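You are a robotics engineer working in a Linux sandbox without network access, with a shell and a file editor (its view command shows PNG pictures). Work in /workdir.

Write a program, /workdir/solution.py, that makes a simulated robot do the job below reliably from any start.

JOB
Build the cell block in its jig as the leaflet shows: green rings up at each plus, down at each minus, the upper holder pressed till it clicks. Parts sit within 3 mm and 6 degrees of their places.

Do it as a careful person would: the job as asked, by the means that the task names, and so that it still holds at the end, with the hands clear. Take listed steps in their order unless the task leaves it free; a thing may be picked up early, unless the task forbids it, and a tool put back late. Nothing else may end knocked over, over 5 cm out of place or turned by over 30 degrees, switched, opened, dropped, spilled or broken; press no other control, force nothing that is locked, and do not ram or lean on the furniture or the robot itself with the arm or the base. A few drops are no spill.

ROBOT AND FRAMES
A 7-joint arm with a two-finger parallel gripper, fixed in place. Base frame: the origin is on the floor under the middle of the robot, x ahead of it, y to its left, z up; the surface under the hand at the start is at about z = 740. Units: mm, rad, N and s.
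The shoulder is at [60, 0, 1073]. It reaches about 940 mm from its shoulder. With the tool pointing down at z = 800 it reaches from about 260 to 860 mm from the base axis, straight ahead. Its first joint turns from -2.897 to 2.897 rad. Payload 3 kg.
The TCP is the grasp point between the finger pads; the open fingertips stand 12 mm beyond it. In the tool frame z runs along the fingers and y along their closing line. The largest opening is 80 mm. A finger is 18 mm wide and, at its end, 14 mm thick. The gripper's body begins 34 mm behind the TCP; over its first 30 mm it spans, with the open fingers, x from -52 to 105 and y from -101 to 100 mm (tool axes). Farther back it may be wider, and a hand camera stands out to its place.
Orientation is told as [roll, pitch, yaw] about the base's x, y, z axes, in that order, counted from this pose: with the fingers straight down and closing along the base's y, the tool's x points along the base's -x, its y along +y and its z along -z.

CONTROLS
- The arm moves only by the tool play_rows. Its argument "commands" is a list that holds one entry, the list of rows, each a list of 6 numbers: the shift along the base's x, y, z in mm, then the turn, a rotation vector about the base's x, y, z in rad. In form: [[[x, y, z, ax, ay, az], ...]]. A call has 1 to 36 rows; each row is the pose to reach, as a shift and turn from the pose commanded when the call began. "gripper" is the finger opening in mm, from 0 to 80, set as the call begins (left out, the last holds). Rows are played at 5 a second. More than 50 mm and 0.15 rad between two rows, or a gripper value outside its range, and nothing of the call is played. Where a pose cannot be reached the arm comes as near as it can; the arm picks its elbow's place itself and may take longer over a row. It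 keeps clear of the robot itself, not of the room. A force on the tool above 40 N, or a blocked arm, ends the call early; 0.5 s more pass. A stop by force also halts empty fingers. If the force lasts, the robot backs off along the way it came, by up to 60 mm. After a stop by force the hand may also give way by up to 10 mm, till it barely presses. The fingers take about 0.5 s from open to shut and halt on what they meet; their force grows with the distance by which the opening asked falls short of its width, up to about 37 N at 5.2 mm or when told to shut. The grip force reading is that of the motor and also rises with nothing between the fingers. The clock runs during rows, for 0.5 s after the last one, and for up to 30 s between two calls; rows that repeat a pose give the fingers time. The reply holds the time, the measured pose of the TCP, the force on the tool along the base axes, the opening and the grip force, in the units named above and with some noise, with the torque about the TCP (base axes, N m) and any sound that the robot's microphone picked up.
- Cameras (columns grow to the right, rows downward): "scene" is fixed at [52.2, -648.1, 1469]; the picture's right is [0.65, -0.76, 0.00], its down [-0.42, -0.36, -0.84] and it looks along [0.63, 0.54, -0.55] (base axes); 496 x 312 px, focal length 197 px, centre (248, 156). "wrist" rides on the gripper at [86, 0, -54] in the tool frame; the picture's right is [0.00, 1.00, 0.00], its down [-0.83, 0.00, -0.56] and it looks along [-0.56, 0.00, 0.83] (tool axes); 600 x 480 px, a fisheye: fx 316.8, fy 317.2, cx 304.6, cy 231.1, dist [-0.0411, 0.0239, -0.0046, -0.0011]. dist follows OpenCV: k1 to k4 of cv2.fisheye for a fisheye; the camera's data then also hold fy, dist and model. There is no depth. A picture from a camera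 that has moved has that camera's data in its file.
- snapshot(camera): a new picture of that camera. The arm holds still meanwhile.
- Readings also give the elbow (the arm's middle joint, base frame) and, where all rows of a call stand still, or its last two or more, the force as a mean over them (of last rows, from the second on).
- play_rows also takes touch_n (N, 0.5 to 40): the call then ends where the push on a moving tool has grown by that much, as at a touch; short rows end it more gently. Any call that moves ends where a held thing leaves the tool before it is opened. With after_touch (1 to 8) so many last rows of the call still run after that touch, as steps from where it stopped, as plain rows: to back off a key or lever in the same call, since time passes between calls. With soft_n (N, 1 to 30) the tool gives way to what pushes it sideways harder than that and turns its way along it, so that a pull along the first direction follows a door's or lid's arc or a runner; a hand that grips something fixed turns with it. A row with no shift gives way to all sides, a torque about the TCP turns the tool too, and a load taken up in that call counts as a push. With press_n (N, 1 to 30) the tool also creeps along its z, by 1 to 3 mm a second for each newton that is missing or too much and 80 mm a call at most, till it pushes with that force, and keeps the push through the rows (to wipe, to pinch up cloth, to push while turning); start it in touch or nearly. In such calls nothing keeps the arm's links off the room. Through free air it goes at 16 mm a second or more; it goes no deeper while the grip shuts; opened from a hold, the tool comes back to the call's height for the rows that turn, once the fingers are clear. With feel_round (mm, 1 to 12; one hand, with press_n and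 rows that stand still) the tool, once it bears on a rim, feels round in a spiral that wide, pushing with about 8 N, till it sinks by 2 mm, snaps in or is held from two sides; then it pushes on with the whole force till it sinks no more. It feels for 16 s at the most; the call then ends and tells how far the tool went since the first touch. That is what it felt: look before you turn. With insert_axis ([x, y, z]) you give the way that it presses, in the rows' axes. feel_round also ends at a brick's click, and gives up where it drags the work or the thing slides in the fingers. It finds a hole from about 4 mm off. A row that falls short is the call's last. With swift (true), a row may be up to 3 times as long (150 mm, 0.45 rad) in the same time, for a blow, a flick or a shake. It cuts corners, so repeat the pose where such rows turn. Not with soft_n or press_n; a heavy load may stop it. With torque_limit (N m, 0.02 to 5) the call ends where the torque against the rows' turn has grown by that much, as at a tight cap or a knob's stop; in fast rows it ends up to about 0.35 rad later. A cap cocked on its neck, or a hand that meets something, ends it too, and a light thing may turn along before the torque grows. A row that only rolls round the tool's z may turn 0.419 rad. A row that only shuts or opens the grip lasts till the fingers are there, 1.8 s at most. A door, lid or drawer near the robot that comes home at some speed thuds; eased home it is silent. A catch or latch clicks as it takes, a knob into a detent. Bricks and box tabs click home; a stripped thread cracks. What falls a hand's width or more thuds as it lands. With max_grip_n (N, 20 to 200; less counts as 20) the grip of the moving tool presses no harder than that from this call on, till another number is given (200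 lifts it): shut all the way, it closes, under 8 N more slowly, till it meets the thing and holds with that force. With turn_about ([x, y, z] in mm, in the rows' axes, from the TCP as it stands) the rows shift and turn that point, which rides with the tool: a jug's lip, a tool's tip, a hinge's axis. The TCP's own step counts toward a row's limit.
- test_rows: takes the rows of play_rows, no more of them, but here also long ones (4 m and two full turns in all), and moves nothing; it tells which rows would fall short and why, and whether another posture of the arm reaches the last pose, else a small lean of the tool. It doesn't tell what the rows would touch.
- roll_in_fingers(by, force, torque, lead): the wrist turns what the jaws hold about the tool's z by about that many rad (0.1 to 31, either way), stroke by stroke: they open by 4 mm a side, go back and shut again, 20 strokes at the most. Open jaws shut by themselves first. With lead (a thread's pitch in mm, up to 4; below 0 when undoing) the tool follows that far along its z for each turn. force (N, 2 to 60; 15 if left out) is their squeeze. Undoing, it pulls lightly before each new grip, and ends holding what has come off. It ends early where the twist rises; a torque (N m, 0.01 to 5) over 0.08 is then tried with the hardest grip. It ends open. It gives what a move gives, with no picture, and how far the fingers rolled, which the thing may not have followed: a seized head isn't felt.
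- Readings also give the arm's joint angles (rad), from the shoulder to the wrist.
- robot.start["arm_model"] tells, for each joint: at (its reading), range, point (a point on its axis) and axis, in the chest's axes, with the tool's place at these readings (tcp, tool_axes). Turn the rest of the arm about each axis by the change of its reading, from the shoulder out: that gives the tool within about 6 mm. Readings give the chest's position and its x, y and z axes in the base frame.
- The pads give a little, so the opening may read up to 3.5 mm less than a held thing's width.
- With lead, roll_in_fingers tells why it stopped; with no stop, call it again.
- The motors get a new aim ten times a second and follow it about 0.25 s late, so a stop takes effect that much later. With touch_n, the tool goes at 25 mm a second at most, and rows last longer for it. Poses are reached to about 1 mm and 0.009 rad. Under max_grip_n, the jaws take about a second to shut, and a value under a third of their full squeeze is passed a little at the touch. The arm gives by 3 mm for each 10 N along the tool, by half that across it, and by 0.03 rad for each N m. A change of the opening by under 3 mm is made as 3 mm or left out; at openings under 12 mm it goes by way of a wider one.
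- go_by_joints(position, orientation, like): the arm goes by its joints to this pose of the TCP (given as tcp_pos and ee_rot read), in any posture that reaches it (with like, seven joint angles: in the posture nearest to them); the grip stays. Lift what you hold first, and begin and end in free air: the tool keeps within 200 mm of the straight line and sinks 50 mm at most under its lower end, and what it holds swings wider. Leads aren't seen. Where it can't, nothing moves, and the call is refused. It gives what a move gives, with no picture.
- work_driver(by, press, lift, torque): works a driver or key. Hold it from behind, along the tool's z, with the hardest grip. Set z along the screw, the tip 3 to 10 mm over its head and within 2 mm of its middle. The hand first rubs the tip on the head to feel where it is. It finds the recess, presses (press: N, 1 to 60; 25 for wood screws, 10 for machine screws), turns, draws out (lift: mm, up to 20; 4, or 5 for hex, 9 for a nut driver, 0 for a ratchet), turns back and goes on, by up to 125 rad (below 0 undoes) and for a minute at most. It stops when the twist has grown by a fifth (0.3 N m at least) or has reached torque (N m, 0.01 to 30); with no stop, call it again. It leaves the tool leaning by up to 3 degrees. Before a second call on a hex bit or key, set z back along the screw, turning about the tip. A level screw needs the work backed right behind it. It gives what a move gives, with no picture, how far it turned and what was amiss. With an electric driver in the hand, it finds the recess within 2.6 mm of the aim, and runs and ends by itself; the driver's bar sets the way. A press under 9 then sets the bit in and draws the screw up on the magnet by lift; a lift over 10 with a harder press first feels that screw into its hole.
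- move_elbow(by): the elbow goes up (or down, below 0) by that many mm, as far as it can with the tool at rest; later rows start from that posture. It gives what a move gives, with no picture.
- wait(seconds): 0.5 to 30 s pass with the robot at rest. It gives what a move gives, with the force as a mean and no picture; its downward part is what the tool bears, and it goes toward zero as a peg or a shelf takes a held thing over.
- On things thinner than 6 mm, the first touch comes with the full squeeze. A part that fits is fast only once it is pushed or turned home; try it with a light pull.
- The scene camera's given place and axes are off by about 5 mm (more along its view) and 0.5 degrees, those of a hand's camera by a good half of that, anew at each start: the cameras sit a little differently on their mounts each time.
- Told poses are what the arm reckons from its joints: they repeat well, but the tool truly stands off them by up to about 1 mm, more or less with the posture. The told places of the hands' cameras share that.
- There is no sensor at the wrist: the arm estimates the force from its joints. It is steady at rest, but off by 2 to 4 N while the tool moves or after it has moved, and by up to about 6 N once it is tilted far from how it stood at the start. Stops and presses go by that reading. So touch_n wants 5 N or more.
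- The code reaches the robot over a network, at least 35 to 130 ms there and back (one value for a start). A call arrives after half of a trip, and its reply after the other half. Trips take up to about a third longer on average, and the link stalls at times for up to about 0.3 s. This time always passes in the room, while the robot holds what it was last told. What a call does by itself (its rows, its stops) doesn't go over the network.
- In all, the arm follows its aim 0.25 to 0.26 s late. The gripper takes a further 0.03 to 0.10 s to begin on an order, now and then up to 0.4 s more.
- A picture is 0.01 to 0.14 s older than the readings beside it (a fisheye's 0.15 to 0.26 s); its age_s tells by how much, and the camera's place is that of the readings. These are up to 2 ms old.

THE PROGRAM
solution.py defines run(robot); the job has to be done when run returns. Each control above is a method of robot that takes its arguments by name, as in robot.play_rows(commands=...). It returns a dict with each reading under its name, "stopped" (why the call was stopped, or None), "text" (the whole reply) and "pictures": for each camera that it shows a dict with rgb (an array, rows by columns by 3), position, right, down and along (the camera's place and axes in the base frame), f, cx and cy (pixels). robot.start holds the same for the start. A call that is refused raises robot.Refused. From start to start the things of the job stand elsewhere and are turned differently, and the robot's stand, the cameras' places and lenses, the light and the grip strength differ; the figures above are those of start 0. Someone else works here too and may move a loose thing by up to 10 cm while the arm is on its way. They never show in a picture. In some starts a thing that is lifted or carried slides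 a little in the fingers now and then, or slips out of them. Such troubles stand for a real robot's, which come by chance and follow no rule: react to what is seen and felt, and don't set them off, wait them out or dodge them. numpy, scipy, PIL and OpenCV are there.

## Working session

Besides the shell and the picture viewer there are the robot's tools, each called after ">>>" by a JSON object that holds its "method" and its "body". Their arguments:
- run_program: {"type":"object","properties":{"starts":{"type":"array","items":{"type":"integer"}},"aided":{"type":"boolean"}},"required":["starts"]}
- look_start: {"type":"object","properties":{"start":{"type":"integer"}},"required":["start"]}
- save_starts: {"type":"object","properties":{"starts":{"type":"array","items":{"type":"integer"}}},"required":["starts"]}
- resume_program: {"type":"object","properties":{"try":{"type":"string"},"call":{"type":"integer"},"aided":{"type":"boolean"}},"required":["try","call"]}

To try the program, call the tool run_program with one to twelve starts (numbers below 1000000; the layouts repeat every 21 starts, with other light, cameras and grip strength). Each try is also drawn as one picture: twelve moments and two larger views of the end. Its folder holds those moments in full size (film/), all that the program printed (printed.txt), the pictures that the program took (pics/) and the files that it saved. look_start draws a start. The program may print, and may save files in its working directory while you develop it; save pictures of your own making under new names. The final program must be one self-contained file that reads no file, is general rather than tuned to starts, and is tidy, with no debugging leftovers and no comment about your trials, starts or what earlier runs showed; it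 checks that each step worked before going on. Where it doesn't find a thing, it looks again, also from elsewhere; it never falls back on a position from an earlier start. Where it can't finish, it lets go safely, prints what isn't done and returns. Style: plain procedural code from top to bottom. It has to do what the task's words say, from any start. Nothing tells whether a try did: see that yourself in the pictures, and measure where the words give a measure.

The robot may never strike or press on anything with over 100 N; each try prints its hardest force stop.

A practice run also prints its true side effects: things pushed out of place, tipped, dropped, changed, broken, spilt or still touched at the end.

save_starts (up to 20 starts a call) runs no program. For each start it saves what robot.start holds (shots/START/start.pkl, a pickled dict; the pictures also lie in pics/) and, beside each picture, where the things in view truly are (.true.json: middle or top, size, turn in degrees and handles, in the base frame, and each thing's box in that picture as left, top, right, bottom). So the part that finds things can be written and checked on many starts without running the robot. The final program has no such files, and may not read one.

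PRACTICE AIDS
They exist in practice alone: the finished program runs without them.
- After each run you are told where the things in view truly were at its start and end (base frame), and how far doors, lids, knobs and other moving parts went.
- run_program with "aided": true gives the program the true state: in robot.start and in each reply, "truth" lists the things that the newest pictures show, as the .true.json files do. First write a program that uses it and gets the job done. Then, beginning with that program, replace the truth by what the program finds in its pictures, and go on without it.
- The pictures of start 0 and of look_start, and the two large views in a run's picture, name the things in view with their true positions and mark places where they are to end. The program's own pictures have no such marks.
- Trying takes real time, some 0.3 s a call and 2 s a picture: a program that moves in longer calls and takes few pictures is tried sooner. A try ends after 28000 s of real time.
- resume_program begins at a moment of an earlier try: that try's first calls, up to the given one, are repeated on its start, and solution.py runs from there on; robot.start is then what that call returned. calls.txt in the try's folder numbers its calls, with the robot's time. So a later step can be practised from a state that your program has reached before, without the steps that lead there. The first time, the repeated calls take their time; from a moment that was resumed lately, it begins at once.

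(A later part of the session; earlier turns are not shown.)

```bash
cd /workdir; ls; ls src; wc -l src/*.py; cat src/h_hand.py
```

```text
dev
pics
runs
shots
solution.py
src
src_023
src_026
src_031
src_037
src_045
src_050
src_059
src_062
src_067
src_076
src_079
start0
a_head.py
b_pics.py
c_models.py
d_fit.py
e_arm.py
f_find.py
g_plan.py
h_hand.py
i_job.py
  100 src/a_head.py
   91 src/b_pics.py
   78 src/c_models.py
  207 src/d_fit.py
  188 src/e_arm.py
  311 src/f_find.py
  217 src/g_plan.py
  416 src/h_hand.py
  272 src/i_job.py
 1880 total


# ---------------------------------------------------------------- picking and placing

# For each kind, heights over its seat: where it hovers for a last look, and where it may first touch.
HOVER = {'lower holder': 30, 'cell': 85, 'board': 90, 'upper holder': 35, 'plate': 30}
ENTRY = {'lower holder': 8, 'cell': 13.5, 'board': 70.5, 'upper holder': 10, 'plate': 3}


def locate(item, views):
    """Measure a thing where it is expected."""
    T, share = refit_loose(item, views)
    debug('locate', item['kind'], T[:3, 3] - item['pose'][:3, 3], round(share, 2))
    if share < 0.4:
        raise Trouble(f"the {item['kind']} is not where it was")
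    item['pose'] = T


def locate_from_above(item, views):
    """Edge-on the board looks like the mat, so from above it can only be followed by its stand."""
    if item['kind'] != 'board' or not end_up(item):
        locate(item, views)
    elif in_its_stand(item):
        offset = inv(S['stand']['pose']) @ item['pose']
        locate(S['stand'], views)
        item['pose'] = S['stand']['pose'] @ offset


def ring_shows(cell, views):
    """Whether the upper end of a standing cell has the green ring."""
    circle = [(x, y, 35 * end_up(cell)) for x, y in disc(7.5)['outline']]
    return colour_share(views, move(cell['pose'], circle), RING) > 0.4


def pick(item, hold):
    """Take two last looks at a thing, come at it along the fingers and grip it."""
    T = tool_on(item, hold)
    S['tried'].append(T)
    yaw, *lean = angles_of(T)
    over, ready, points = within_reach(facing(T[:3, 3], yaw, 150, 8, lean)), backed(T, 45), obstacles(T[:3, 3])
    while over[2, 3] < CRUISE and any(clearance(U, hold['opening'], points) < 10
                                      for U in leg(over, raised(ready, over[2, 3] - ready[2, 3]), 15) + [over]):
        over = raised(over, 15)
    views = [look_from(over, gripper=float(hold['opening']))]
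    locate_from_above(item, views)
    ready = backed(tool_on(item, hold), 45)
    glide(raised(ready, max(0, over[2, 3] - ready[2, 3])), ready, pace=20)
    views.append(look())
    locate_from_above(item, views[1:])
    locate_from_above(item, views)
    if item['kind'] == 'cell' and end_up(item) == (-1 if ring_shows(item, views) else 1):
        raise Trouble('the cell stands the other way up')
    T = tool_on(item, hold)
    glide(backed(T, 25), touch_n=12)
    settle(backed(T, 25), 0.4)
    if item['kind'] == 'board' and not end_up(item):
        push_down(backed(T, -4), 6)
        S['aim'] = S['tool']
    else:
        glide(T, pace=5, touch_n=12)
    close_on(item, hold)


def close_on(item, hold):
    """Shut the fingers. They centre and square the thing, so only errors along their faces remain."""
    error = as_step(inv(tool_on(item, hold)) @ S['tool'])
    grip = inv(nudge(error * (1, 0, 1, 0, 1, 0))) @ hold['grip']
    width = fingers(0, max_grip_n=hold.get('force', 200))
    debug('pick', item['kind'], error, 'width', width, S['reading']['gripper_force'])
    if not max(0.2, hold['width'] - 4) < width < hold['widest']:
        raise Trouble(f"the fingers missed the {item['kind']}")
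    S['held'] = item
    item.update(hold=hold, grip=grip, pose=S['tool'] @ grip)


def lift():
    glide(raised(S['aim'], 25), pace=8)


def over_the_block(item, view):
    """The board's lit edge is as pale as the mat; over the jig, though, any green will do for it."""
    if item['kind'] != 'board':
        return view
    return dict(view, label=np.where(view['label'] == MAT, PCB, view['label']))


def board_overhang(board, view, height):
    """How much farther toward the camera than expected the held board's green runs, at this height on it."""
    grip, x = board['grip'], np.arange(40, 105, 0.25)
    lines = [[(np.sign(grip[0, 0]) * u, v, height) for u in x] for v in np.arange(-4.5, 4.6, 0.5)]
    pixels = project(move(inv(camera_of(view)) @ view['tool'] @ grip, lines)).astype(np.float32)
    r, g, b = cv2.split(cv2.remap(view['rgb'], pixels, None, cv2.INTER_LINEAR))
    green = ((g - np.maximum(r, b)) / (g + 20)).max(0) > 0.12
    return x[np.cumsum(green - 0.7).argmax()] - 76.9


def measure_board(board, view):
    """Edge-on, the held board shows just how it stands sideways and where it ends; tells whether it hangs true."""
    grip = board['grip']
    board['pose'] = view['tool'] @ grip
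    T, _ = fit(board, [over_the_block(board, view)], [0, 1, 0, 0.25, 0, 0.25], nearby(board), (5, 3, 2), inv(grip))
    board['grip'] = inv(view['tool']) @ T
    overhang = board_overhang(board, view, 0)
    debug('board', as_step(board['grip'] @ inv(grip)), 'overhang', overhang)
    board['grip'] = pose((np.clip(overhang, -8, 8), 0, 0)) @ board['grip']
    return abs(overhang) < 2.5


def measure_grip(item, view):
    """Find how the held thing sits in the fingers: as it was gripped, unless it has clearly slid or swung."""
    item['pose'] = view['tool'] @ item['grip']
    pivot, others, view = inv(item['grip']), nearby(item), over_the_block(item, view)
    trials = [(0, 0, [0.2, 1, 0, 0.6, 0.2, 0.6], 0.0), (0, 0, [0.4, 1, 2, 0.6, 5, 0.6], 0.06)]
    trials += [(slide, swing, [0.4, 1, 3, 0.6, 5, 0.6], 0.12)
               for slide, swing in [(4 * k, 0) for k in range(5)] + [(0, a) for a in (-16, -8, 8, 16)]]
    fits = []
    for slide, swing, spread, penalty in trials:
        start = raised(view['tool'] @ pose(rotation=turn('y', swing)) @ item['grip'], -slide)
        reaches = (10, 6, 3, 2) if penalty else (5, 3, 2)
        T, share = fit(thing(item['kind'], start), [view], spread, others, reaches, pivot)
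        fits.append((share - penalty, T))
    share, T = max(fits, key=lambda result: result[0])
    debug('grip', as_step(inv(view['tool']) @ T @ pivot), [round(float(f[0]), 2) for f in fits])
    if share < 0.3:
        raise Trouble(f"the {item['kind']} is not in the fingers as it should be")
    item['pose'], item['grip'] = T, inv(view['tool']) @ T


def measure_base(base, view):
    """Where the view shows the thing that is built on. Its place is noted; its height is known and stays."""
    cells = known('cell', placed=True) if base['kind'] == 'lower holder' else []
    # The upper holder hides all but one end of the block and the jig, which does not tell how they are turned.
    hidden = S['held'] is not None and S['held']['kind'] == 'upper holder'
    T, share = refit(base, [view], 1.0, 0.5, (6, 4, 3, 2), cells + [S['jig']] * hidden, may_turn=not hidden)
    debug('base', as_step(inv(base['pose']) @ T), round(share, 2))
    if share < 0.3:
        raise Trouble(f"the {base['kind']} is not where it was")
    if not hidden:
        change = levelled(T, base['pose'][2, 3]) @ inv(base['pose'])
        for member in [base] + cells:
            member['pose'] = change @ member['pose']
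    return T


def push_down(goal, force, pace=2):
    """Go down toward a pose until the push reaches this force; returns the height that is left."""
    follow(leg(S['aim'], goal, pace) + [goal] * 2, touch_n=force)
    return S['tool'][2, 3] - goal[2, 3]


def thread_board(board, goal):
    """Enter the board between the posts: one corner, that against its post, then the other. Tells whether it is in."""
    grip = board['grip']
    side, seat = np.sign(grip[0, 0]), raised(goal, -board['hold']['drop']) @ grip

    def held_at(shift, height, tilt):
        tipped = turned(np.eye(4), turn('y', side * tilt), np.array([side * 77, 0, 0]))
        return seat @ pose((side * shift, 0, height)) @ tipped @ inv(grip)

    glide(held_at(-2, 73.5, 3), held_at(-2, 65.5, 3), pace=1.5)
    for shift in (1.4, 2.4, 3.4):
        glide(held_at(shift, 65.5, 3), held_at(shift, 65.5, 1.5), held_at(shift, 65, 0), held_at(0, 64, 0), pace=1.5)
        debug('threaded', shift, as_step(inv(S['aim']) @ S['tool']), S['reading']['contact_force'])
        if S['tool'][2, 3] < S['aim'][2, 3] + 2:
            return True
    return False


def ease_on(goal):
    """Push the upper holder onto the cells, going along wherever its lead-ins steer it; tells whether it is on."""
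    for _ in range(4):
        left = push_down(raised(goal, -2), 14) - 2
        debug('down', as_step(inv(goal) @ S['tool']), S['reading']['contact_force'])
        if not 5.5 < left < 8.2:
            break
        goal = pose((S['tool'] - goal)[:3, 3] * (1.2, 1.2, 0)) @ goal
        glide(raised(goal, left + 1.5))
    return left < 7


def lower(item, goal, slack):
    """Lower a held thing into its seat; tells whether it is in, or for a shallow seat within `slack` of that."""
    kind = item['kind']
    if kind == 'upper holder':
        return ease_on(goal)
    if kind == 'board' and not thread_board(item, goal):
        return False
    left = push_down(raised(goal, -1), 9) - 1
    debug('down', as_step(inv(goal) @ S['tool']), S['reading']['contact_force'])
    if kind == 'board':
        overhang = board_overhang(item, look(), 54)
        debug('overhang', overhang)
        return left < 4 and abs(overhang) < 4
    # Feeling round would swing a cell that is held by its very end, and with a plate it would drag the block.
    if item['hold']['drop'] or kind == 'plate':
        return left < slack
    if left > 4:
        follow([S['aim']] * 4, press_n=9, feel_round=3, insert_axis=[0, 0, -1])
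        S['aim'] = S['tool']
        debug('felt', as_step(inv(goal) @ S['tool']), [l for l in S['reading']['text'].split('\n') if 'touch' in l])
    return S['tool'][2, 3] < goal[2, 3] + 4


def let_go():
    """Open the fingers a little and draw them off."""
    item, S['held'] = S['held'], None
    fingers(max(item.pop('hold')['width'] + 6, 12))
    lift()


def hover_over(item, base, seats):
    """Carry the held thing over the one of its seats (poses on the thing `base`) that suits the hand best."""
    _, seat = best_seat(item['hold'], [base['pose'] @ seat for seat in seats], obstacles(base['pose'][:3, 3], item))
    travel(raised(seat, HOVER[item['kind']]) @ inv(item['grip']))
    return inv(base['pose']) @ seat


def insert(item, base, seats):
    """Line the held thing up with its seat by sight, and lower it in; where it catches, try a little to the side."""
    kind, seat = item['kind'], hover_over(item, base, seats)
    for k, aside in enumerate(((0, 0), (0, 0), (0, -0.9), (0, 0.9), (-0.9, 0), (0.9, 0),
                               (-0.8, -0.8), (0.8, 0.8), (-0.8, 0.8), (0.8, -0.8))):
        view = look()
        if kind != 'board':
            measure_grip(item, view)
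        elif not measure_board(item, view):
            regrip_board(item)
            seat = hover_over(item, base, seats)
            continue
        under = measure_base(base, view)
        if kind in ('upper holder', 'plate'):
            # The play of the layers adds up, so the upper ones keep toward the middle of the jig.
            under = under @ pose((0, np.clip(move(inv(under), S['jig']['pose'][:3, 3])[1] / 2, -0.8, 0.8), 0))
        T = under @ pose((*aside, 0)) @ seat @ inv(item['grip'])
        glide(raised(T, HOVER[kind]), pace=12)
        if not follow(leg(S['aim'], raised(T, ENTRY[kind] + 3), 5), touch_n=12):
            settle(raised(T, ENTRY[kind] + 3))
            debug('settled', as_step(inv(raised(T, ENTRY[kind] + 3)) @ S['tool']), S['reading']['contact_force'])
            if lower(item, raised(T, item['hold']['drop']), min(1.2 + 0.25 * k, 2.3)):
                item['pose'] = base['pose'] @ seat
                return
        glide(raised(S['aim'], T[2, 3] + HOVER[kind] - S['aim'][2, 3]), pace=8)
    raise Trouble(f'the {kind} would not go in')


def land(item, seats, force=8):
    """Carry the held thing to one of these poses on the mat, and lower it till it bears."""
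    cost, seat = best_seat(dict(item['hold'], drop=0), seats, obstacles(seats[0][:3, 3], item))
    if cost == np.inf:
        raise Trouble(f"there is no way to put the {item['kind']} down")
    travel(raised(seat, 40) @ inv(item['grip']))
    if item['kind'] == 'cell':
        measure_grip(item, look())
    T = seat @ inv(item['grip'])
    glide(raised(T, 40), pace=12, touch_n=12)
    if not follow(leg(S['aim'], raised(T, 15), 5), touch_n=12):
        settle(raised(T, 15), 0.4)
    push_down(raised(T, -force / 4), force, 1.5)
    debug('landed', as_step(inv(T) @ S['tool']), S['reading']['contact_force'])
    if np.linalg.norm((S['tool'] - T)[:3, 3]) > 14:
        raise Trouble(f"the {item['kind']} could not be put down")
    item['pose'] = seat


def across_the_block():
    """The poses in which the board lies flat on the cells and juts out over an end of the block."""
    block = known('lower holder', placed=True)[0]['pose']
    return [block @ flat(0, 0, 0, yaw) @ flat(37, 0, 75.5, 90) @ pose(rotation=turn('x', 90)) for yaw in (0, 180)]


def take_by_its_faces(board):
    """Lay the board, pinched by its edges, across the block; then scoop it up from the side by its upper edge."""
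    land(board, across_the_block())
    let_go()
    glide(raised(S['aim'], 50))
    locate(board, [look()])
    board['pose'] = board['pose'] @ pose(rotation=turn('x', -25))
    hold = min((grasp(thing('board', np.eye(4)), (0, 0, 58), yaw, 0, 1.6) for yaw in (0, 180)),
               key=lambda hold: abs(angles_of(tool_on(board, hold))[0] - 45))
    T = tool_on(board, hold)
    travel(backed(T, 45), gripper=70.0)
    settle(S['aim'], 0.5)
    glide(T, pace=5, touch_n=12)
    for opening in (55, 40, 25, 12):
        fingers(opening)
    close_on(board, hold)
    lift()


def regrip_board(board):
    """Stand the held board on the mat, which squares it, and take it anew: from straight above, by its middle."""
    land(board, on_the_mat(board, 1), 12)
    hold = max(grasps(board), key=lambda hold: tool_on(board, hold)[:3, 1] @ S['aim'][:3, 1])
    fingers(12)
    S['held'] = None
    glide(tool_on(board, hold), pace=8)
    settle(tool_on(board, hold), 0.4)
    close_on(board, hold)
    lift()


def on_the_mat(item, sign):
    """The poses in which a thing can be left at a free spot; `sign` tells which end is up, or is 0 to lay it down."""
    tilts, roll = [90 - 90 * sign], 0 if sign else uphill(item)
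    if item['kind'] == 'cell' and end_up(item) and not sign:
        # A standing cell cannot be laid flat, but from this slant it falls over.
        tilts = [90 - 50 * end_up(item)]
    if item['kind'] == 'lower holder' and not end_up(item):
        # On its side the holder leans on its posts; it rights itself once it is most of the way up.
        tilts = [15, 30] if sign else [111]
    if upturned_plate(item):
        # Likewise a plate that is held by an edge falls on its face.
        tilts, roll = [65], uphill(item)
    rests = [pose(rotation=turn('XZ', [tilt, roll])) for tilt in tilts]
    x, y, z = free_spot(item)
    return [flat(x, y, z - move(rest, cloud(item['kind']))[:, 2].min(), yaw) @ rest
            for rest in rests for yaw in range(0, 360, 15)]


def ready_to_stand(item, sign):
    """The poses in which a lying thing can be laid down so that the hand can then stand it up."""
    upright, laid = on_the_mat(item, sign), [thing(item['kind'], T) for T in on_the_mat(item, 0)]
    for most in (25, np.inf):
        poses = []
        for copy in laid:
            if choose_grasp(copy, upright, [hold for hold in grasps(copy, True) if hold['cost'] < most], [item]):
                poses.append(copy['pose'])
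        if poses:
            return poses
    raise Trouble(f"there is no room to stand the {item['kind']} up")


def rake_in(item):
    """Draw a thing from beyond the fingers' reach with an empty caddy, and put the caddy back."""
    middle = item['pose'][:3, 3]
    shift = polar(min(radius(middle) - 60, 820), bearing(middle), middle[2]) - middle
    caddy, hold, seats = choose_rake(item, shift)
    home = levelled(caddy['pose'], TABLE)
    for cell in cells_in(caddy):
        move_aside(cell, on_the_mat(cell, end_up(cell)))
    debug('rake', item['kind'], desc(item['pose']), desc(tool_on(caddy, hold)), len(seats))
    pick(caddy, hold)
    lift()
    try:
        land(caddy, seats)
        debug('raking', desc(caddy['pose']), desc(S['tool']), look() and S['reading']['contact_force'])
        follow(leg(S['aim'], pose(shift) @ S['aim'], 4))
        debug('raked', desc(S['tool']), look() and S['reading']['contact_force'])
    finally:
        if S['held'] is caddy:
            lift()
            land(caddy, [home])
            let_go()


def drag_into_the_open(item):
    """The last resort for a thing that cannot be gripped where it lies. The bench has to be surveyed anew after it."""
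    T, shift = (None, None) if item['kind'] == 'cell' and end_up(item) else choose_drag(item)
    if T is None and radius(item['pose'][:3, 3]) > 840:
        rake_in(item)
        raise Trouble(f"the {item['kind']} was out of reach and has been raked in")
    if T is None:
        raise Trouble(f"there is no way to get at the {item['kind']}")
    debug('drag', item['kind'], desc(T), shift)
    travel(raised(T, 45), gripper=0.0)
    if upturned_plate(item):
        glide(T, pose(shift) @ T, pace=5, touch_n=12)
    else:
        push_down(raised(T, -6), 6, 5)
        follow(leg(S['aim'], pose(shift) @ S['aim'], 5), press_n=6, insert_axis=[0, 0, -1])
        S['aim'] = S['tool']
    debug('dragged', desc(S['tool']), S['reading']['contact_force'])
    raise Trouble(f"the {item['kind']} could not be gripped and has been dragged into the open")


def parts_in_the_way(item, seats):
    """The loose parts that have to go before the hand can get at a thing."""
    parts = [part for kind in PARTS if kind != 'board' for part in known(kind, placed=False) if part is not item]
    parts.sort(key=lambda part: np.linalg.norm(part['pose'][:3, 3] - item['pose'][:3, 3]))
    for count in range(6):
        hold = choose_grasp(item, seats, grasps(item, roughly=True), parts[:count])
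        if hold is not None:
            return [part for part in parts[:count]
                    if clearance(tool_on(item, hold), hold['opening'], move(part['pose'], cloud(part['kind']))) < 2]
    return []


def move_aside(item, seats):
    hold = choose_grasp(item, seats, grasps(item, roughly=True))
    if hold is None:
        drag_into_the_open(item)
    debug('nearer', item['kind'], item['pose'][:3, 3], angles_of(tool_on(item, hold)), as_step(hold['skew'])[3:], seats[0][:3, 3])
    pick(item, hold)
    lift()
    land(item, seats)
    let_go()


def make_room(item, sign):
    for part in parts_in_the_way(item, on_the_mat(item, sign)):
        move_aside(part, on_the_mat(part, end_up(part)))


def bring_nearer(item, sign):
    """Move a thing that is too far off, hemmed in, lying or upside down to where it can be gripped properly."""
    if end_up(item) == -sign or upturned_plate(item):
        make_room(item, 0)
        move_aside(item, on_the_mat(item, 0))
        raise Trouble(f"a {item['kind']} was the wrong way up and has been tipped over")
    if end_up(item) == 0 and choose_grasp(item, on_the_mat(item, sign), grasps(item, roughly=True)) is None:
        make_room(item, 0)
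        move_aside(item, ready_to_stand(item, sign))
    make_room(item, sign)
    move_aside(item, on_the_mat(item, sign))
    if item['kind'] == 'lower holder':
        item['pose'] = levelled(item['pose'], TABLE)
```

```bash
cd /workdir; grep -n -i "plate\|down\|would not" runs/080_start158/full.txt | head -150
```

```text
13:[51 p17] down [-0.03  0.52 -1.17  0.33  0.21 -0.03] [-3.8, 1.5, 5.2]
25:[77 p21] down [-0.13 -0.69  0.15  0.21 -0.14  0.16] [-0.1, 1.5, 2.3]
37:[97 p25] down [-0.61  0.11 -0.29 -0.05 -0.16 -0.11] [-0.6, 1.7, 3.1]
49:[118 p29] down [-0.52 -0.14 -0.43  0.06 -0.04 -0.08] [-1.2, -0.2, 5.1]
61:[139 p33] down [-0.42  0.   -0.19 -0.07 -0.11  0.22] [-0.4, 0.3, 3.9]
73:[160 p37] down [-0.5   0.43  0.33  0.39 -0.2   0.43] [-0.5, 0.7, -0.2]
115:[285 p74] down [-0.27  0.05  0.03 -0.35 -0.1  -0.12] [1.6, 1.6, 1.8]
127:[303 p78] down [ -3.44   0.33 -12.79   0.15  -0.09   0.02] [-0.3, 0.5, 0.7]
141:[329 p82] down [-0.48 -0.49 -1.81  0.15 -0.11 -0.19] [0.5, 2.9, 5.9]
153:[354 p86] down [ 0.15 -0.48 -1.98  0.37 -0.35 -0.08] [2.0, 0.1, 1.4]
165:[379 p90] down [-0.51 -0.09  0.68  0.31 -0.29  0.15] [1.7, 0.6, 2.5]
177:[396 p94] down [-0.74 -0.26  1.01  0.47 -0.28  0.11] [1.2, 3.5, 0.2]
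189:[417 p98] down [ 0.35 -0.29 -4.74  0.25  0.01 -0.05] [-0.8, -0.4, 2.2]
193:[426 p99] down [ 0.31 -0.29 -4.72 -0.06  0.07  0.01] [-0.2, -0.7, 2.0]
197:[435 p100] down [-0.92 -0.73  0.77  0.08  0.05  0.05] [2.8, 3.4, 0.2]
221:[505 p122] down [-0.61  0.05  0.48 -0.01  0.12 -0.16] [2.4, 2.2, 1.7]
235:[526 p128] down [-1.51 -1.01 -5.28  0.26  0.19 -0.23] [-0.4, 2.0, 12.4]
246:[541 p130] STEP nickel plate 1
248:[543 p131] PART plate [ 716.13 -341.06  741.33] [-4.15  0.    0.  ] [-0.  0. 15.]
249:[545 p132] locate plate [ 0.97  1.08 -0.72] 0.88
250:[547 p133] locate plate [ 0.15 -0.13 -0.3 ] 0.92
251:[547 p133] locate plate [-0.1   0.06  0.12] 0.9
252:[551 p133] pick plate [ 0.55  0.02 -0.06  0.11  0.    0.07] width 0.8 39.6
256:[561 p134] down [ 0.46 -0.61 -3.49 -0.2   0.1  -0.01] [0.4, 1.3, 1.3]
260:[570 p135] down [ 0.48 -0.55 -3.51 -0.18 -0.01  0.31] [0.3, 1.5, 0.8]
264:[579 p136] down [ 0.46 -0.63 -3.42  0.05  0.18 -0.03] [1.0, -0.6, 0.5]
268:[588 p137] down [-0.45 -0.28 -3.41 -0.17 -0.13  0.01] [0.3, -0.3, 1.6]
272:[597 p138] down [ 0.14  0.22 -3.28  0.15  0.1  -0.06] [-1.2, -0.3, 1.8]
276:[606 p139] down [ 0.12 -0.68 -3.11 -0.14 -0.04 -0.09] [0.5, 1.2, 1.2]
280:[611 p140] down [ 0.02 -0.56 -3.03  0.01  0.11  0.07] [-0.6, 0.7, 1.0]
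284:[620 p141] down [-0.6  -0.59 -2.96 -0.04  0.03 -0.43] [0.1, 1.0, 1.0]
288:[626 p142] down [ 0.02 -0.29 -3.23 -0.03  0.02  0.02] [1.1, 1.1, 1.5]
292:[635 p143] down [ 0.    0.08 -3.08 -0.01  0.02 -0.02] [0.2, 0.9, 0.5]
293:nickel plate 1: the plate would not go in
296:[662 p152] STEP nickel plate 1
298:[664 p153] PART plate [509.28 454.44 739.35] [75.09  0.    0.  ] [-0.  0. 15.]
299:[666 p154] locate plate [-0.39  0.89  0.98] 0.86
300:[668 p155] locate plate [-0.08  0.18 -0.19] 0.94
301:[668 p155] locate plate [ 0.02 -0.15  0.18] 0.9
302:[671 p155] pick plate [ 0.14 -0.11  0.02  0.11  0.29 -0.09] width 0.8 40.4
304:nickel plate 1: the plate slipped out of the fingers
306:[694 p164] STEP nickel plate 1
308:[696 p165] PART plate [510.12 455.3  739.69] [75.18  0.    0.  ] [-0.  0. 15.]
309:[698 p166] locate plate [-0.78  0.57  0.94] 0.9
310:[700 p167] locate plate [-0.23 -0.12 -0.08] 0.96
311:[700 p167] locate plate [ 0.13  0.13 -0.16] 0.92
312:[703 p167] pick plate [-0.1   0.07 -0.92 -0.11 -0.11 -0.01] width 0.8 40.4
316:[711 p168] down [-0.04 -0.54 -3.37 -0.11  0.13 -0.01] [1.0, 1.9, 2.0]
320:[720 p169] down [-0.06 -0.6  -3.86 -0.01  0.05  0.04] [0.3, 0.8, 1.8]
324:[729 p170] down [-0.33 -0.31 -3.79  0.09 -0.02 -0.03] [0.7, 0.0, 0.5]
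328:[738 p171] down [-0.16 -0.16 -3.25 -0.11  0.22 -0.26] [0.0, 1.5, 1.0]
332:[743 p172] down [-0.06 -0.09 -3.18  0.06  0.21 -0.2 ] [1.3, 1.8, 1.6]
336:[752 p173] down [-0.76  0.05 -3.04  0.01  0.13 -0.21] [0.6, 0.4, 0.5]
340:[761 p174] down [ 0.04 -0.27 -3.42  0.06  0.17 -0.16] [1.0, 0.9, 0.6]
344:[768 p175] down [-0.2  -0.42 -3.12 -0.05  0.16 -0.15] [0.6, 0.9, 0.7]
348:[777 p176] down [ 0.59 -0.21 -3.57 -0.21 -0.24 -0.21] [1.4, 0.3, 1.2]
352:[786 p177] down [ 0.12  0.09 -3.35  0.04  0.1   0.3 ] [1.1, 0.8, 1.6]
353:nickel plate 1: the plate would not go in
356:[813 p186] STEP nickel plate 1
358:[815 p187] PART plate [453.96 397.18 739.43] [75.2  0.   0. ] [-0.  0. 15.]
359:[817 p188] locate plate [-0.78  1.04  0.68] 0.88
360:[819 p189] locate plate [-0.04  0.18  0.  ] 0.96
361:[819 p189] locate plate [-0.01 -0.16  0.18] 0.92
362:[822 p189] pick plate [0.27 0.07 0.08 0.11 0.11 0.07] width 0.8 39.4
366:[832 p190] down [-0.38 -0.61 -3.46 -0.2   0.11 -0.06] [-1.2, 0.9, 7.6]
370:[841 p191] down [ 0.48 -0.05 -3.41  0.19  0.24 -0.28] [-0.9, 1.1, 0.8]
374:[850 p192] down [ 0.52  0.16 -3.3   0.06  0.2   0.33] [1.3, 0.9, 1.2]
378:[859 p193] down [-0.52 -0.32 -3.46  0.09  0.15  0.15] [0.1, 0.8, 0.8]
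382:[868 p194] down [ 0.44 -0.02 -3.53 -0.22 -0.21 -0.43] [-0.4, 1.5, 1.2]
386:[873 p195] down [ 0.01 -0.18 -3.1   0.05  0.17 -0.03] [1.2, 0.6, 2.2]
390:[879 p196] down [-0.25 -0.36 -2.82  0.33  0.38 -0.13] [1.1, 0.1, 7.6]
394:[885 p197] down [ 0.03 -0.35 -3.59  0.14  0.27 -0.19] [-0.7, 1.9, 8.4]
398:[894 p198] down [ 0.42 -0.07 -2.88 -0.14  0.48 -0.31] [-1.1, 0.0, 7.1]
402:[902 p199] down [-0.21 -0.36 -3.28  0.11  0.    0.21] [0.3, 1.3, 1.4]
403:nickel plate 1: the plate would not go in
406:[933 p208] STEP nickel plate 1
408:[935 p209] PART plate [484.17 530.49 739.73] [75.02  0.    0.  ] [-0.  0. 15.]
409:[937 p210] locate plate [-0.41  0.74  0.78] 0.86
410:[939 p211] locate plate [-0.26  0.07 -0.28] 0.94
411:[939 p211] locate plate [ 0.11 -0.01  0.  ] 0.91
412:[946 p211] pick plate [ 0.   -0.71  0.02 -0.   -0.11 -0.03] width 0.8 40.3
414:nickel plate 1: the plate slipped out of the fingers
416:[969 p220] STEP nickel plate 1
418:[971 p221] PART plate [504.02 471.38 738.95] [81.68  0.    0.  ] [-0.  0. 15.]
419:[973 p222] locate plate [-0.75  0.47  1.34] 0.86
420:[975 p223] locate plate [-0.07  0.5  -0.4 ] 0.96
421:[975 p223] locate plate [ 0.   -0.46  0.5 ] 0.9
422:[978 p223] pick plate [ 0.25  0.37  0.19  0.11  0.23 -0.04] width 0.8 40.1
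426:[988 p224] down [-0.03 -0.05 -3.88 -0.12 -0.08  0.23] [0.3, 1.4, 1.9]
430:[997 p225] down [ 0.3  -1.13 -3.4  -0.12  0.03 -0.14] [1.1, 1.4, 0.1]
434:[1006 p226] down [ 0.33 -0.6  -3.2  -0.16 -0.09 -0.17] [-0.1, 2.1, 1.1]
438:[1015 p227] down [ 0.16 -0.07 -3.7  -0.14 -0.17  0.26] [1.0, 0.9, 1.1]
442:[1024 p228] down [-0.88 -0.23 -0.57 -0.05 -0.   -0.39] [-2.5, 2.4, 3.8]
445:[1028 p229] STEP nickel plate 2
447:[1030 p230] PART plate [ 499.12 -271.19  741.23] [68.81  0.    0.  ] [-0.  0. 15.]
448:[1032 p231] locate plate [ 0.24  0.28 -0.83] 0.9
449:[1034 p232] locate plate [-0.07  0.22 -0.23] 0.94
450:[1034 p232] locate plate [ 0.01 -0.15  0.16] 0.92
451:[1041 p232] pick plate [-0.23  0.08  0.03 -0.29 -0.29 -0.  ] width 0.8 39.6
455:[1050 p233] down [-0.18 -0.28 -2.45  0.05  0.35  0.  ] [0.1, 2.0, 0.7]
459:[1059 p234] down [ 0.31 -0.31 -2.83 -0.11  0.03  0.12] [0.1, 0.0, 1.2]
463:[1068 p235] down [ 0.15 -0.76 -2.57  0.12 -0.1  -0.17] [1.3, 1.0, 0.9]
467:[1077 p236] down [-0.01 -0.22 -2.85  0.13 -0.03 -0.25] [-0.4, 0.3, 1.0]
471:[1084 p237] down [ 0.    0.15 -2.27  0.1  -0.02  0.16] [-2.4, 0.6, 7.1]
475:[1092 p238] down [-0.11  0.03 -2.81  0.22  0.44 -0.17] [-1.6, 0.9, 0.7]
479:[1101 p239] down [ 0.15 -0.64 -2.6   0.01  0.44 -0.26] [0.2, 0.3, 0.7]
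483:[1110 p240] down [ 0.33  0.1  -3.11  0.03 -0.2   0.12] [-1.2, 0.9, 0.5]
487:[1119 p241] down [ 0.31  0.29 -2.77  0.16  0.12  0.11] [-0.2, 1.4, 0.9]
491:[1124 p242] down [ 0.05 -0.56 -3.03  0.01 -0.07  0.08] [0.7, 1.2, 1.9]
492:nickel plate 2: the plate would not go in
495:[1152 p251] STEP nickel plate 2
497:[1154 p252] PART plate [452.74 396.47 739.38] [74.77  0.    0.  ] [-0.  0. 15.]
498:[1156 p253] locate plate [-0.82  0.77  0.72] 0.84
499:[1158 p254] locate plate [0.14 0.03 0.21] 0.94
500:[1158 p254] locate plate [-0.07 -0.07  0.09] 0.89
501:[1161 p254] pick plate [-0.85 -0.08 -0.2  -0.    0.11  0.03] width 0.8 40.5
505:[1168 p255] down [-0.75  0.12 -0.32  0.06 -0.06  0.07] [0.9, 0.1, 3.7]
510:[1180 p260] STEP nickel plate 3
512:[1182 p261] PART plate [ 530.81 -115.58  741.13] [74.51  0.    0.  ] [-0.  0. 15.]
513:[1184 p262] locate plate [ 0.17  0.69 -0.7 ] 0.88
514:[1186 p263] locate plate [-0.06 -0.28 -0.28] 0.96
515:[1186 p263] locate plate [ 0.07  0.28 -0.29] 0.92
516:[1189 p263] pick plate [-0.48  0.84  0.35 -0.17  0.11  0.01] width 1.6 40.4
520:[1199 p264] down [-0.45 -0.5  -3.67  0.41  0.42  0.48] [0.4, 1.6, 2.5]
524:[1205 p265] down [-0.72 -0.07 -0.43  0.24 -0.2   0.17] [0.6, 2.7, 5.6]
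```

```bash
cd /workdir; sed -n 225,295p runs/080_start158/full.txt; sed -n 440,530p runs/080_start158/full.txt
```

```text
[510 p124] STEP upper holder
[512 p125] base [0.14 0.23 0.85 0.   0.   0.06] 0.79
[512 p125] PART upper holder [692.43 -10.18 738.68] [ 6.38 -0.78  6.96] [-0.    0.   14.97]
[514 p126] locate upper holder [-0.37  0.71  2.31] 0.98
[516 p127] locate upper holder [ 0.35  0.48 -0.41] 0.87
[516 p127] locate upper holder [ 0.01 -0.15 -0.01] 0.93
[519 p127] pick upper holder [ 0.11 -0.15 -0.66  0.01 -0.01 -0.06] width 59.6 40.2
[522 p128] grip [-0.2   0.03  0.74  0.    0.31  0.03] [0.88, 0.88, 0.82, 0.82, 0.82, 0.82, 0.82, 0.82, 0.82, 0.82, 0.82]
[522 p128] base [ 0.11 -0.65  0.51  0.    0.   -0.  ] 0.83
[525 p128] settled [-0.08  0.08 -0.28 -0.08  0.08 -0.23] [1.3, 1.1, 1.0]
[526 p128] down [-1.51 -1.01 -5.28  0.26  0.19 -0.23] [-0.4, 2.0, 12.4]
[530 p129] resting [ 0.81 -0.43  5.78] 0.77
[533 p129] press 3 [ 0.9  -0.55  6.37] [-1.7, 0.8, 6.4]
[534 p129] press 1 [ 0.8  -0.55  6.27] [-0.4, 0.8, 10.0]
[535 p129] press -1 [ 0.6  -0.55  5.97] [0.1, -0.9, 13.2]
[536 p129] press -3 [ 0.1  -0.45  5.47] [2.3, -1.2, 16.1]
[537 p129] press -5 [ 0.   -0.45  5.17] [1.9, -1.6, 18.4]
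[538 p129] >> None {'heard': 'snap'} [593.9, 146.9, 836.9]
[538 p129] press -7 [-0.6  -0.55  0.77] [3.0, -1.0, 16.3]
[541 p130] placed [-0.08  0.73  0.73] [0.   0.   0.23] 0.88
[541 p130] CHECKPOINT 
[541 p130] STEP nickel plate 1
[543 p131] base [ 0.51 -0.09  0.81  0.    0.    0.03] 0.86
[543 p131] PART plate [ 716.13 -341.06  741.33] [-4.15  0.    0.  ] [-0.  0. 15.]
[545 p132] locate plate [ 0.97  1.08 -0.72] 0.88
[547 p133] locate plate [ 0.15 -0.13 -0.3 ] 0.92
[547 p133] locate plate [-0.1   0.06  0.12] 0.9
[551 p133] pick plate [ 0.55  0.02 -0.06  0.11  0.    0.07] width 0.8 39.6
[554 p134] grip [ 0.34  0.02  0.    0.08 -0.18 -0.1 ] [1.0, 0.94, 0.88, 0.88, 0.88, -0.12, -0.12, 0.88, 0.88, 0.88, 0.88]
[554 p134] base [ 0.   -0.07  0.91  0.    0.   -0.03] 0.98
[560 p134] settled [ 0.35 -0.71 -0.29 -0.32 -0.01 -0.07] [0.2, 0.3, 0.6]
[561 p134] down [ 0.46 -0.61 -3.49 -0.2   0.1  -0.01] [0.4, 1.3, 1.3]
[563 p135] grip [ 0.01 -0.    0.   -0.03 -0.11 -0.05] [1.0, 0.94, 0.88, 0.88, 0.88, -0.12, -0.12, 0.88, 0.88, 0.88, 0.88]
[563 p135] base [ 0.   -0.12  0.79  0.    0.   -0.03] 0.98
[569 p135] settled [ 0.36 -0.46 -0.01 -0.18 -0.01  0.31] [1.0, -0.3, 0.0]
[570 p135] down [ 0.48 -0.55 -3.51 -0.18 -0.01  0.31] [0.3, 1.5, 0.8]
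[572 p136] grip [-0.02  0.02 -0.    0.11 -0.04  0.13] [1.0, 0.94, 0.88, 0.88, 0.88, -0.12, -0.12, 0.88, 0.88, 0.88, 0.88]
[572 p136] base [-0.    0.06  0.58  0.    0.    0.04] 0.98
[578 p136] settled [-0.46 -0.23 -0.33 -0.01 -0.05 -0.03] [0.5, 0.6, 0.4]
[579 p136] down [ 0.46 -0.63 -3.42  0.05  0.18 -0.03] [1.0, -0.6, 0.5]
[581 p137] grip [-0.   -0.   -0.    0.07 -0.03  0.07] [1.0, 0.94, 0.88, 0.88, -0.12, -0.12, -0.12, 0.83, 0.88, 0.88, 0.88]
[581 p137] base [ 0.    0.05  0.9   0.    0.   -0.02] 1.0
[587 p137] settled [-0.37  0.4   0.3   0.12  0.04  0.02] [0.3, -0.7, 1.2]
[588 p137] down [-0.45 -0.28 -3.41 -0.17 -0.13  0.01] [0.3, -0.3, 1.6]
[590 p138] grip [-0.02  0.02  0.    0.04 -0.05 -0.03] [1.0, 0.94, 0.88, 0.88, 0.88, -0.12, -0.12, 0.88, 0.88, 0.88, 0.88]
[590 p138] base [ 0.   -0.12  0.73  0.    0.   -0.05] 1.0
[596 p138] settled [ 0.02  0.41 -0.58  0.15 -0.01 -0.06] [-0.5, -0.3, 1.0]
[597 p138] down [ 0.14  0.22 -3.28  0.15  0.1  -0.06] [-1.2, -0.3, 1.8]
[599 p139] grip [-0.02 -0.03 -0.   -0.01 -0.03  0.06] [1.0, 0.94, 0.88, 0.88, 0.88, -0.12, -0.12, 0.88, 0.88, 0.88, 0.88]
[599 p139] base [0.   0.12 1.2  0.   0.   0.03] 1.0
[605 p139] settled [ 0.3  -0.29  0.5  -0.14 -0.04 -0.09] [0.8, 1.7, 0.7]
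[606 p139] down [ 0.12 -0.68 -3.11 -0.14 -0.04 -0.09] [0.5, 1.2, 1.2]
[608 p140] grip [-0.    0.01 -0.    0.04 -0.02  0.03] [1.0, 0.94, 0.88, 0.88, 0.88, -0.12, -0.12, 0.88, 0.88, 0.88, 0.88]
[608 p140] base [-0.    0.01  0.98  0.    0.    0.01] 1.0
[610 p140] settled [-0.1  -0.18 -0.13 -0.1  -0.06 -0.05] [-0.5, 0.2, 0.7]
[611 p140] down [ 0.02 -0.56 -3.03  0.01  0.11  0.07] [-0.6, 0.7, 1.0]
[613 p141] grip [-0.02 -0.02 -0.   -0.06 -0.02  0.05] [1.0, 0.94, 0.88, 0.88, 0.88, -0.12, -0.12, 0.88, 0.88, 0.88, 0.88]
[613 p141] base [ 0.   -0.06  1.05  0.    0.   -0.03] 1.0
[619 p141] settled [-0.52 -0.2  -0.16 -0.04  0.03 -0.43] [-0.3, 0.7, -0.1]
[620 p141] down [-0.6  -0.59 -2.96 -0.04  0.03 -0.43] [0.1, 1.0, 1.0]
[622 p142] grip [ 0.01  0.02 -0.    0.02 -0.01 -0.07] [1.0, 0.94, 0.88, 0.88, 0.88, -0.12, -0.12, 0.88, 0.88, 0.88, 0.88]
[622 p142] base [-0.    0.18  0.78  0.    0.    0.01] 1.0
[625 p142] settled [ 0.09 -0.    0.07 -0.03  0.02  0.02] [0.3, 1.0, 0.6]
[626 p142] down [ 0.02 -0.29 -3.23 -0.03  0.02  0.02] [1.1, 1.1, 1.5]
[628 p143] grip [-0.02 -0.    0.    0.02 -0.   -0.01] [1.0, 0.94, 0.88, 0.88, 0.88, -0.12, -0.12, 0.88, 0.88, 0.88, 0.88]
[628 p143] base [ 0.    0.1   0.92  0.    0.   -0.03] 0.98
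[634 p143] settled [-0.32 -0.03 -0.18 -0.01  0.02 -0.02] [0.2, 1.2, -0.3]
[635 p143] down [ 0.    0.08 -3.08 -0.01  0.02 -0.02] [0.2, 0.9, 0.5]
nickel plate 1: the plate would not go in
[641 p143] landed [-0.64 -0.25 -0.64  0.28 -0.1  -0.09] [0.6, 0.5, 7.1]
[662 p152] CHECKPOINT stock
[1017 p228] base [ 0.    0.16  0.69  0.    0.   -0.01] 0.96
[1023 p228] settled [-0.18  0.27 -0.16 -0.05  0.23 -0.39] [-0.4, 0.2, -0.5]
[1024 p228] down [-0.88 -0.23 -0.57 -0.05 -0.   -0.39] [-2.5, 2.4, 3.8]
[1028 p229] placed [-0.01  1.78  0.03] [0.   0.   0.02] 0.92
[1028 p229] CHECKPOINT 
[1028 p229] STEP nickel plate 2
[1030 p230] base [-0.09  0.25  0.86  0.    0.   -0.05] 0.89
[1030 p230] PART plate [ 499.12 -271.19  741.23] [68.81  0.    0.  ] [-0.  0. 15.]
[1032 p231] locate plate [ 0.24  0.28 -0.83] 0.9
[1034 p232] locate plate [-0.07  0.22 -0.23] 0.94
[1034 p232] locate plate [ 0.01 -0.15  0.16] 0.92
[1041 p232] pick plate [-0.23  0.08  0.03 -0.29 -0.29 -0.  ] width 0.8 39.6
[1044 p233] grip [-0.63 -0.07  3.19 -0.   -3.83 -0.02] [0.0, 0.94, 0.88, 0.88, 0.88, -0.12, -0.12, 0.88, 0.88, 0.88, -0.12]
[1044 p233] base [-0.1  -0.28  0.94  0.    0.    0.1 ] 0.94
[1049 p233] settled [-0.11  0.22 -0.24 -0.    0.18  0.01] [0.4, 0.5, 1.1]
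[1050 p233] down [-0.18 -0.28 -2.45  0.05  0.35  0.  ] [0.1, 2.0, 0.7]
[1052 p234] grip [-0.   -0.11 -0.   -0.11  0.08  0.24] [1.0, 0.94, 0.88, 0.88, -0.12, -0.12, -0.12, 0.88, 0.88, 0.88, 0.88]
[1052 p234] base [-0.37 -0.04  0.72  0.    0.   -0.06] 0.99
[1058 p234] settled [ 0.23 -0.41  0.07  0.01  0.03  0.12] [0.7, 0.5, -0.2]
[1059 p234] down [ 0.31 -0.31 -2.83 -0.11  0.03  0.12] [0.1, 0.0, 1.2]
[1061 p235] grip [-0.08 -0.05  0.   -0.08  0.04  0.07] [1.0, 0.94, 0.88, 0.88, 0.88, -0.12, -0.12, 0.88, 0.88, 0.88, 0.88]
[1061 p235] base [ 0.07  0.23  0.69  0.    0.   -0.02] 0.96
[1067 p235] settled [ 0.01  0.25 -0.27  0.12 -0.22 -0.17] [1.2, 1.6, -0.1]
[1068 p235] down [ 0.15 -0.76 -2.57  0.12 -0.1  -0.17] [1.3, 1.0, 0.9]
[1070 p236] grip [-0.1   0.03 -0.    0.01  0.08 -0.05] [1.0, 0.94, 0.88, 0.88, -0.12, -0.12, -0.12, 0.88, 0.88, 0.88, 0.88]
[1070 p236] base [-0.04  0.22  0.81  0.    0.   -0.03] 0.97
[1076 p236] settled [-0.29 -0.11  0.14  0.13 -0.14 -0.25] [0.5, 0.6, -0.3]
[1077 p236] down [-0.01 -0.22 -2.85  0.13 -0.03 -0.25] [-0.4, 0.3, 1.0]
[1079 p237] grip [-0.01  0.14  0.   -0.    0.23 -0.08] [1.0, 0.94, 0.88, 0.88, -0.12, -0.12, -0.12, 0.88, 0.88, 0.88, 0.88]
[1079 p237] base [-0.06 -0.16  0.69  0.    0.   -0.03] 0.89
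[1083 p237] settled [-0.23  0.06  0.12  0.1   0.09  0.16] [-0.6, 1.2, 0.8]
[1084 p237] down [ 0.    0.15 -2.27  0.1  -0.02  0.16] [-2.4, 0.6, 7.1]
[1086 p238] grip [-0.01 -0.08 -0.    0.09  0.07  0.1 ] [1.0, 0.94, 0.88, 0.88, -0.12, -0.12, -0.12, 0.88, 0.88, 0.88, 0.88]
[1086 p238] base [ 0.23 -0.05  0.76  0.    0.    0.09] 0.94
[1091 p238] settled [ 0.04  0.24 -0.09  0.22  0.21 -0.16] [-1.0, -0.1, 1.4]
[1092 p238] down [-0.11  0.03 -2.81  0.22  0.44 -0.17] [-1.6, 0.9, 0.7]
[1094 p239] grip [-0.04 -0.04 -0.   -0.04  0.06 -0.05] [1.0, 0.94, 0.88, 0.88, -0.12, -0.12, -0.12, 0.88, 0.88, 0.88, 0.88]
[1094 p239] base [-0.12 -0.08  0.95  0.    0.   -0.05] 0.96
[1100 p239] settled [ 0.38  0.16  0.72 -0.11  0.1  -0.2 ] [-0.4, 0.7, 0.7]
[1101 p239] down [ 0.15 -0.64 -2.6   0.01  0.44 -0.26] [0.2, 0.3, 0.7]
[1103 p240] grip [-0.05  0.12  0.    0.16  0.11 -0.16] [1.0, 0.94, 0.88, 0.88, -0.12, -0.12, -0.12, 0.88, 0.88, 0.88, 0.88]
[1103 p240] base [0.19 0.05 0.63 0.   0.   0.02] 1.0
[1109 p240] settled [ 0.36  0.3   0.3   0.03 -0.31  0.12] [-0.6, 0.9, 1.1]
[1110 p240] down [ 0.33  0.1  -3.11  0.03 -0.2   0.12] [-1.2, 0.9, 0.5]
[1112 p241] grip [0.01 0.01 0.   0.02 0.09 0.01] [1.0, 0.94, 0.88, 0.88, -0.12, -0.12, -0.12, 0.88, 0.88, 0.88, 0.88]
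[1112 p241] base [-0.09  0.15  0.87  0.    0.   -0.01] 0.97
[1118 p241] settled [ 0.29  0.09 -0.27  0.05 -0.22  0.11] [-0.5, 0.5, -0.4]
[1119 p241] down [ 0.31  0.29 -2.77  0.16  0.12  0.11] [-0.2, 1.4, 0.9]
[1121 p242] grip [-0.03  0.07  0.    0.14  0.15 -0.01] [1.0, 0.94, 0.88, 0.88, -0.12, -0.12, -0.12, 0.88, 0.88, 0.88, 0.88]
[1121 p242] base [ 0.24 -0.05  0.62  0.    0.   -0.02] 0.93
[1123 p242] settled [ 0.01 -0.07  0.07 -0.1  -0.13  0.08] [1.0, 0.4, 1.3]
[1124 p242] down [ 0.05 -0.56 -3.03  0.01 -0.07  0.08] [0.7, 1.2, 1.9]
nickel plate 2: the plate would not go in
[1131 p242] landed [ 0.49 -0.36 -2.37  0.07  0.16  0.22] [0.6, 0.3, 0.7]
[1152 p251] CHECKPOINT stock
[1152 p251] STEP nickel plate 2
[1154 p252] base [0.09 0.13 0.82 0.   0.   0.02] 0.88
[1154 p252] PART plate [452.74 396.47 739.38] [74.77  0.    0.  ] [-0.  0. 15.]
[1156 p253] locate plate [-0.82  0.77  0.72] 0.84
[1158 p254] locate plate [0.14 0.03 0.21] 0.94
[1158 p254] locate plate [-0.07 -0.07  0.09] 0.89
[1161 p254] pick plate [-0.85 -0.08 -0.2  -0.    0.11  0.03] width 0.8 40.5
[1164 p255] grip [-1.21  0.04 -0.    0.17 -0.06 -0.04] [1.0, 0.94, 0.88, 0.88, -0.12, -0.12, -0.12, 0.88, 0.88, 0.88, 0.88]
[1164 p255] base [-0.07 -0.23  0.55  0.    0.   -0.06] 0.9
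[1167 p255] settled [-0.25  0.01 -0.12  0.06 -0.06  0.07] [1.2, -0.4, 0.1]
[1168 p255] down [-0.75  0.12 -0.32  0.06 -0.06  0.07] [0.9, 0.1, 3.7]
[1172 p256] placed [0. 0. 0.] [0. 0. 0.] 0.0
[1174 p257] base [0.1  0.39 0.92 0.   0.   0.08] 0.89
[1180 p260] placed [-0.45  0.15  1.1 ] [ 0.    0.   -0.11] 0.84
[1180 p260] CHECKPOINT 
[1180 p260] STEP nickel plate 3
[1182 p261] base [ 0.07 -0.23  0.7   0.    0.   -0.02] 0.88
[1182 p261] PART plate [ 530.81 -115.58  741.13] [74.51  0.    0.  ] [-0.  0. 15.]
[1184 p262] locate plate [ 0.17  0.69 -0.7 ] 0.88
[1186 p263] locate plate [-0.06 -0.28 -0.28] 0.96
[1186 p263] locate plate [ 0.07  0.28 -0.29] 0.92
[1189 p263] pick plate [-0.48  0.84  0.35 -0.17  0.11  0.01] width 1.6 40.4
[1192 p264] grip [-1.33  0.07  0.    0.18  0.13 -0.1 ] [0.95, 0.94, 0.88, 0.88, -0.12, -0.12, -0.12, 0.78, 0.88, 0.88, 0.88]
[1192 p264] base [ 0.34 -0.01  0.96  0.    0.    0.  ] 0.87
[1198 p264] settled [-0.35  0.18  0.04  0.07  0.19  0.37] [0.9, 0.7, 1.5]
[1199 p264] down [-0.45 -0.5  -3.67  0.41  0.42  0.48] [0.4, 1.6, 2.5]
[1201 p265] grip [-0.23 -0.1  -0.   -0.63 -0.11  0.66] [1.0, 0.94, 0.88, 0.88, -0.12, -0.12, -0.12, 0.83, 0.88, 0.88, 0.88]
[1201 p265] base [-0.55  0.09  0.29  0.    0.    0.  ] 0.85
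[1204 p265] settled [-0.03  0.14  0.27  0.07 -0.15  0.12] [-0.4, -1.0, 1.1]
[1205 p265] down [-0.72 -0.07 -0.43  0.24 -0.2   0.17] [0.6, 2.7, 5.6]
[1209 p266] placed [-0.55  0.92  0.29] [0.   0.   0.17] 0.96
The cell block is built.
[1212 p266] END 2210.7
```

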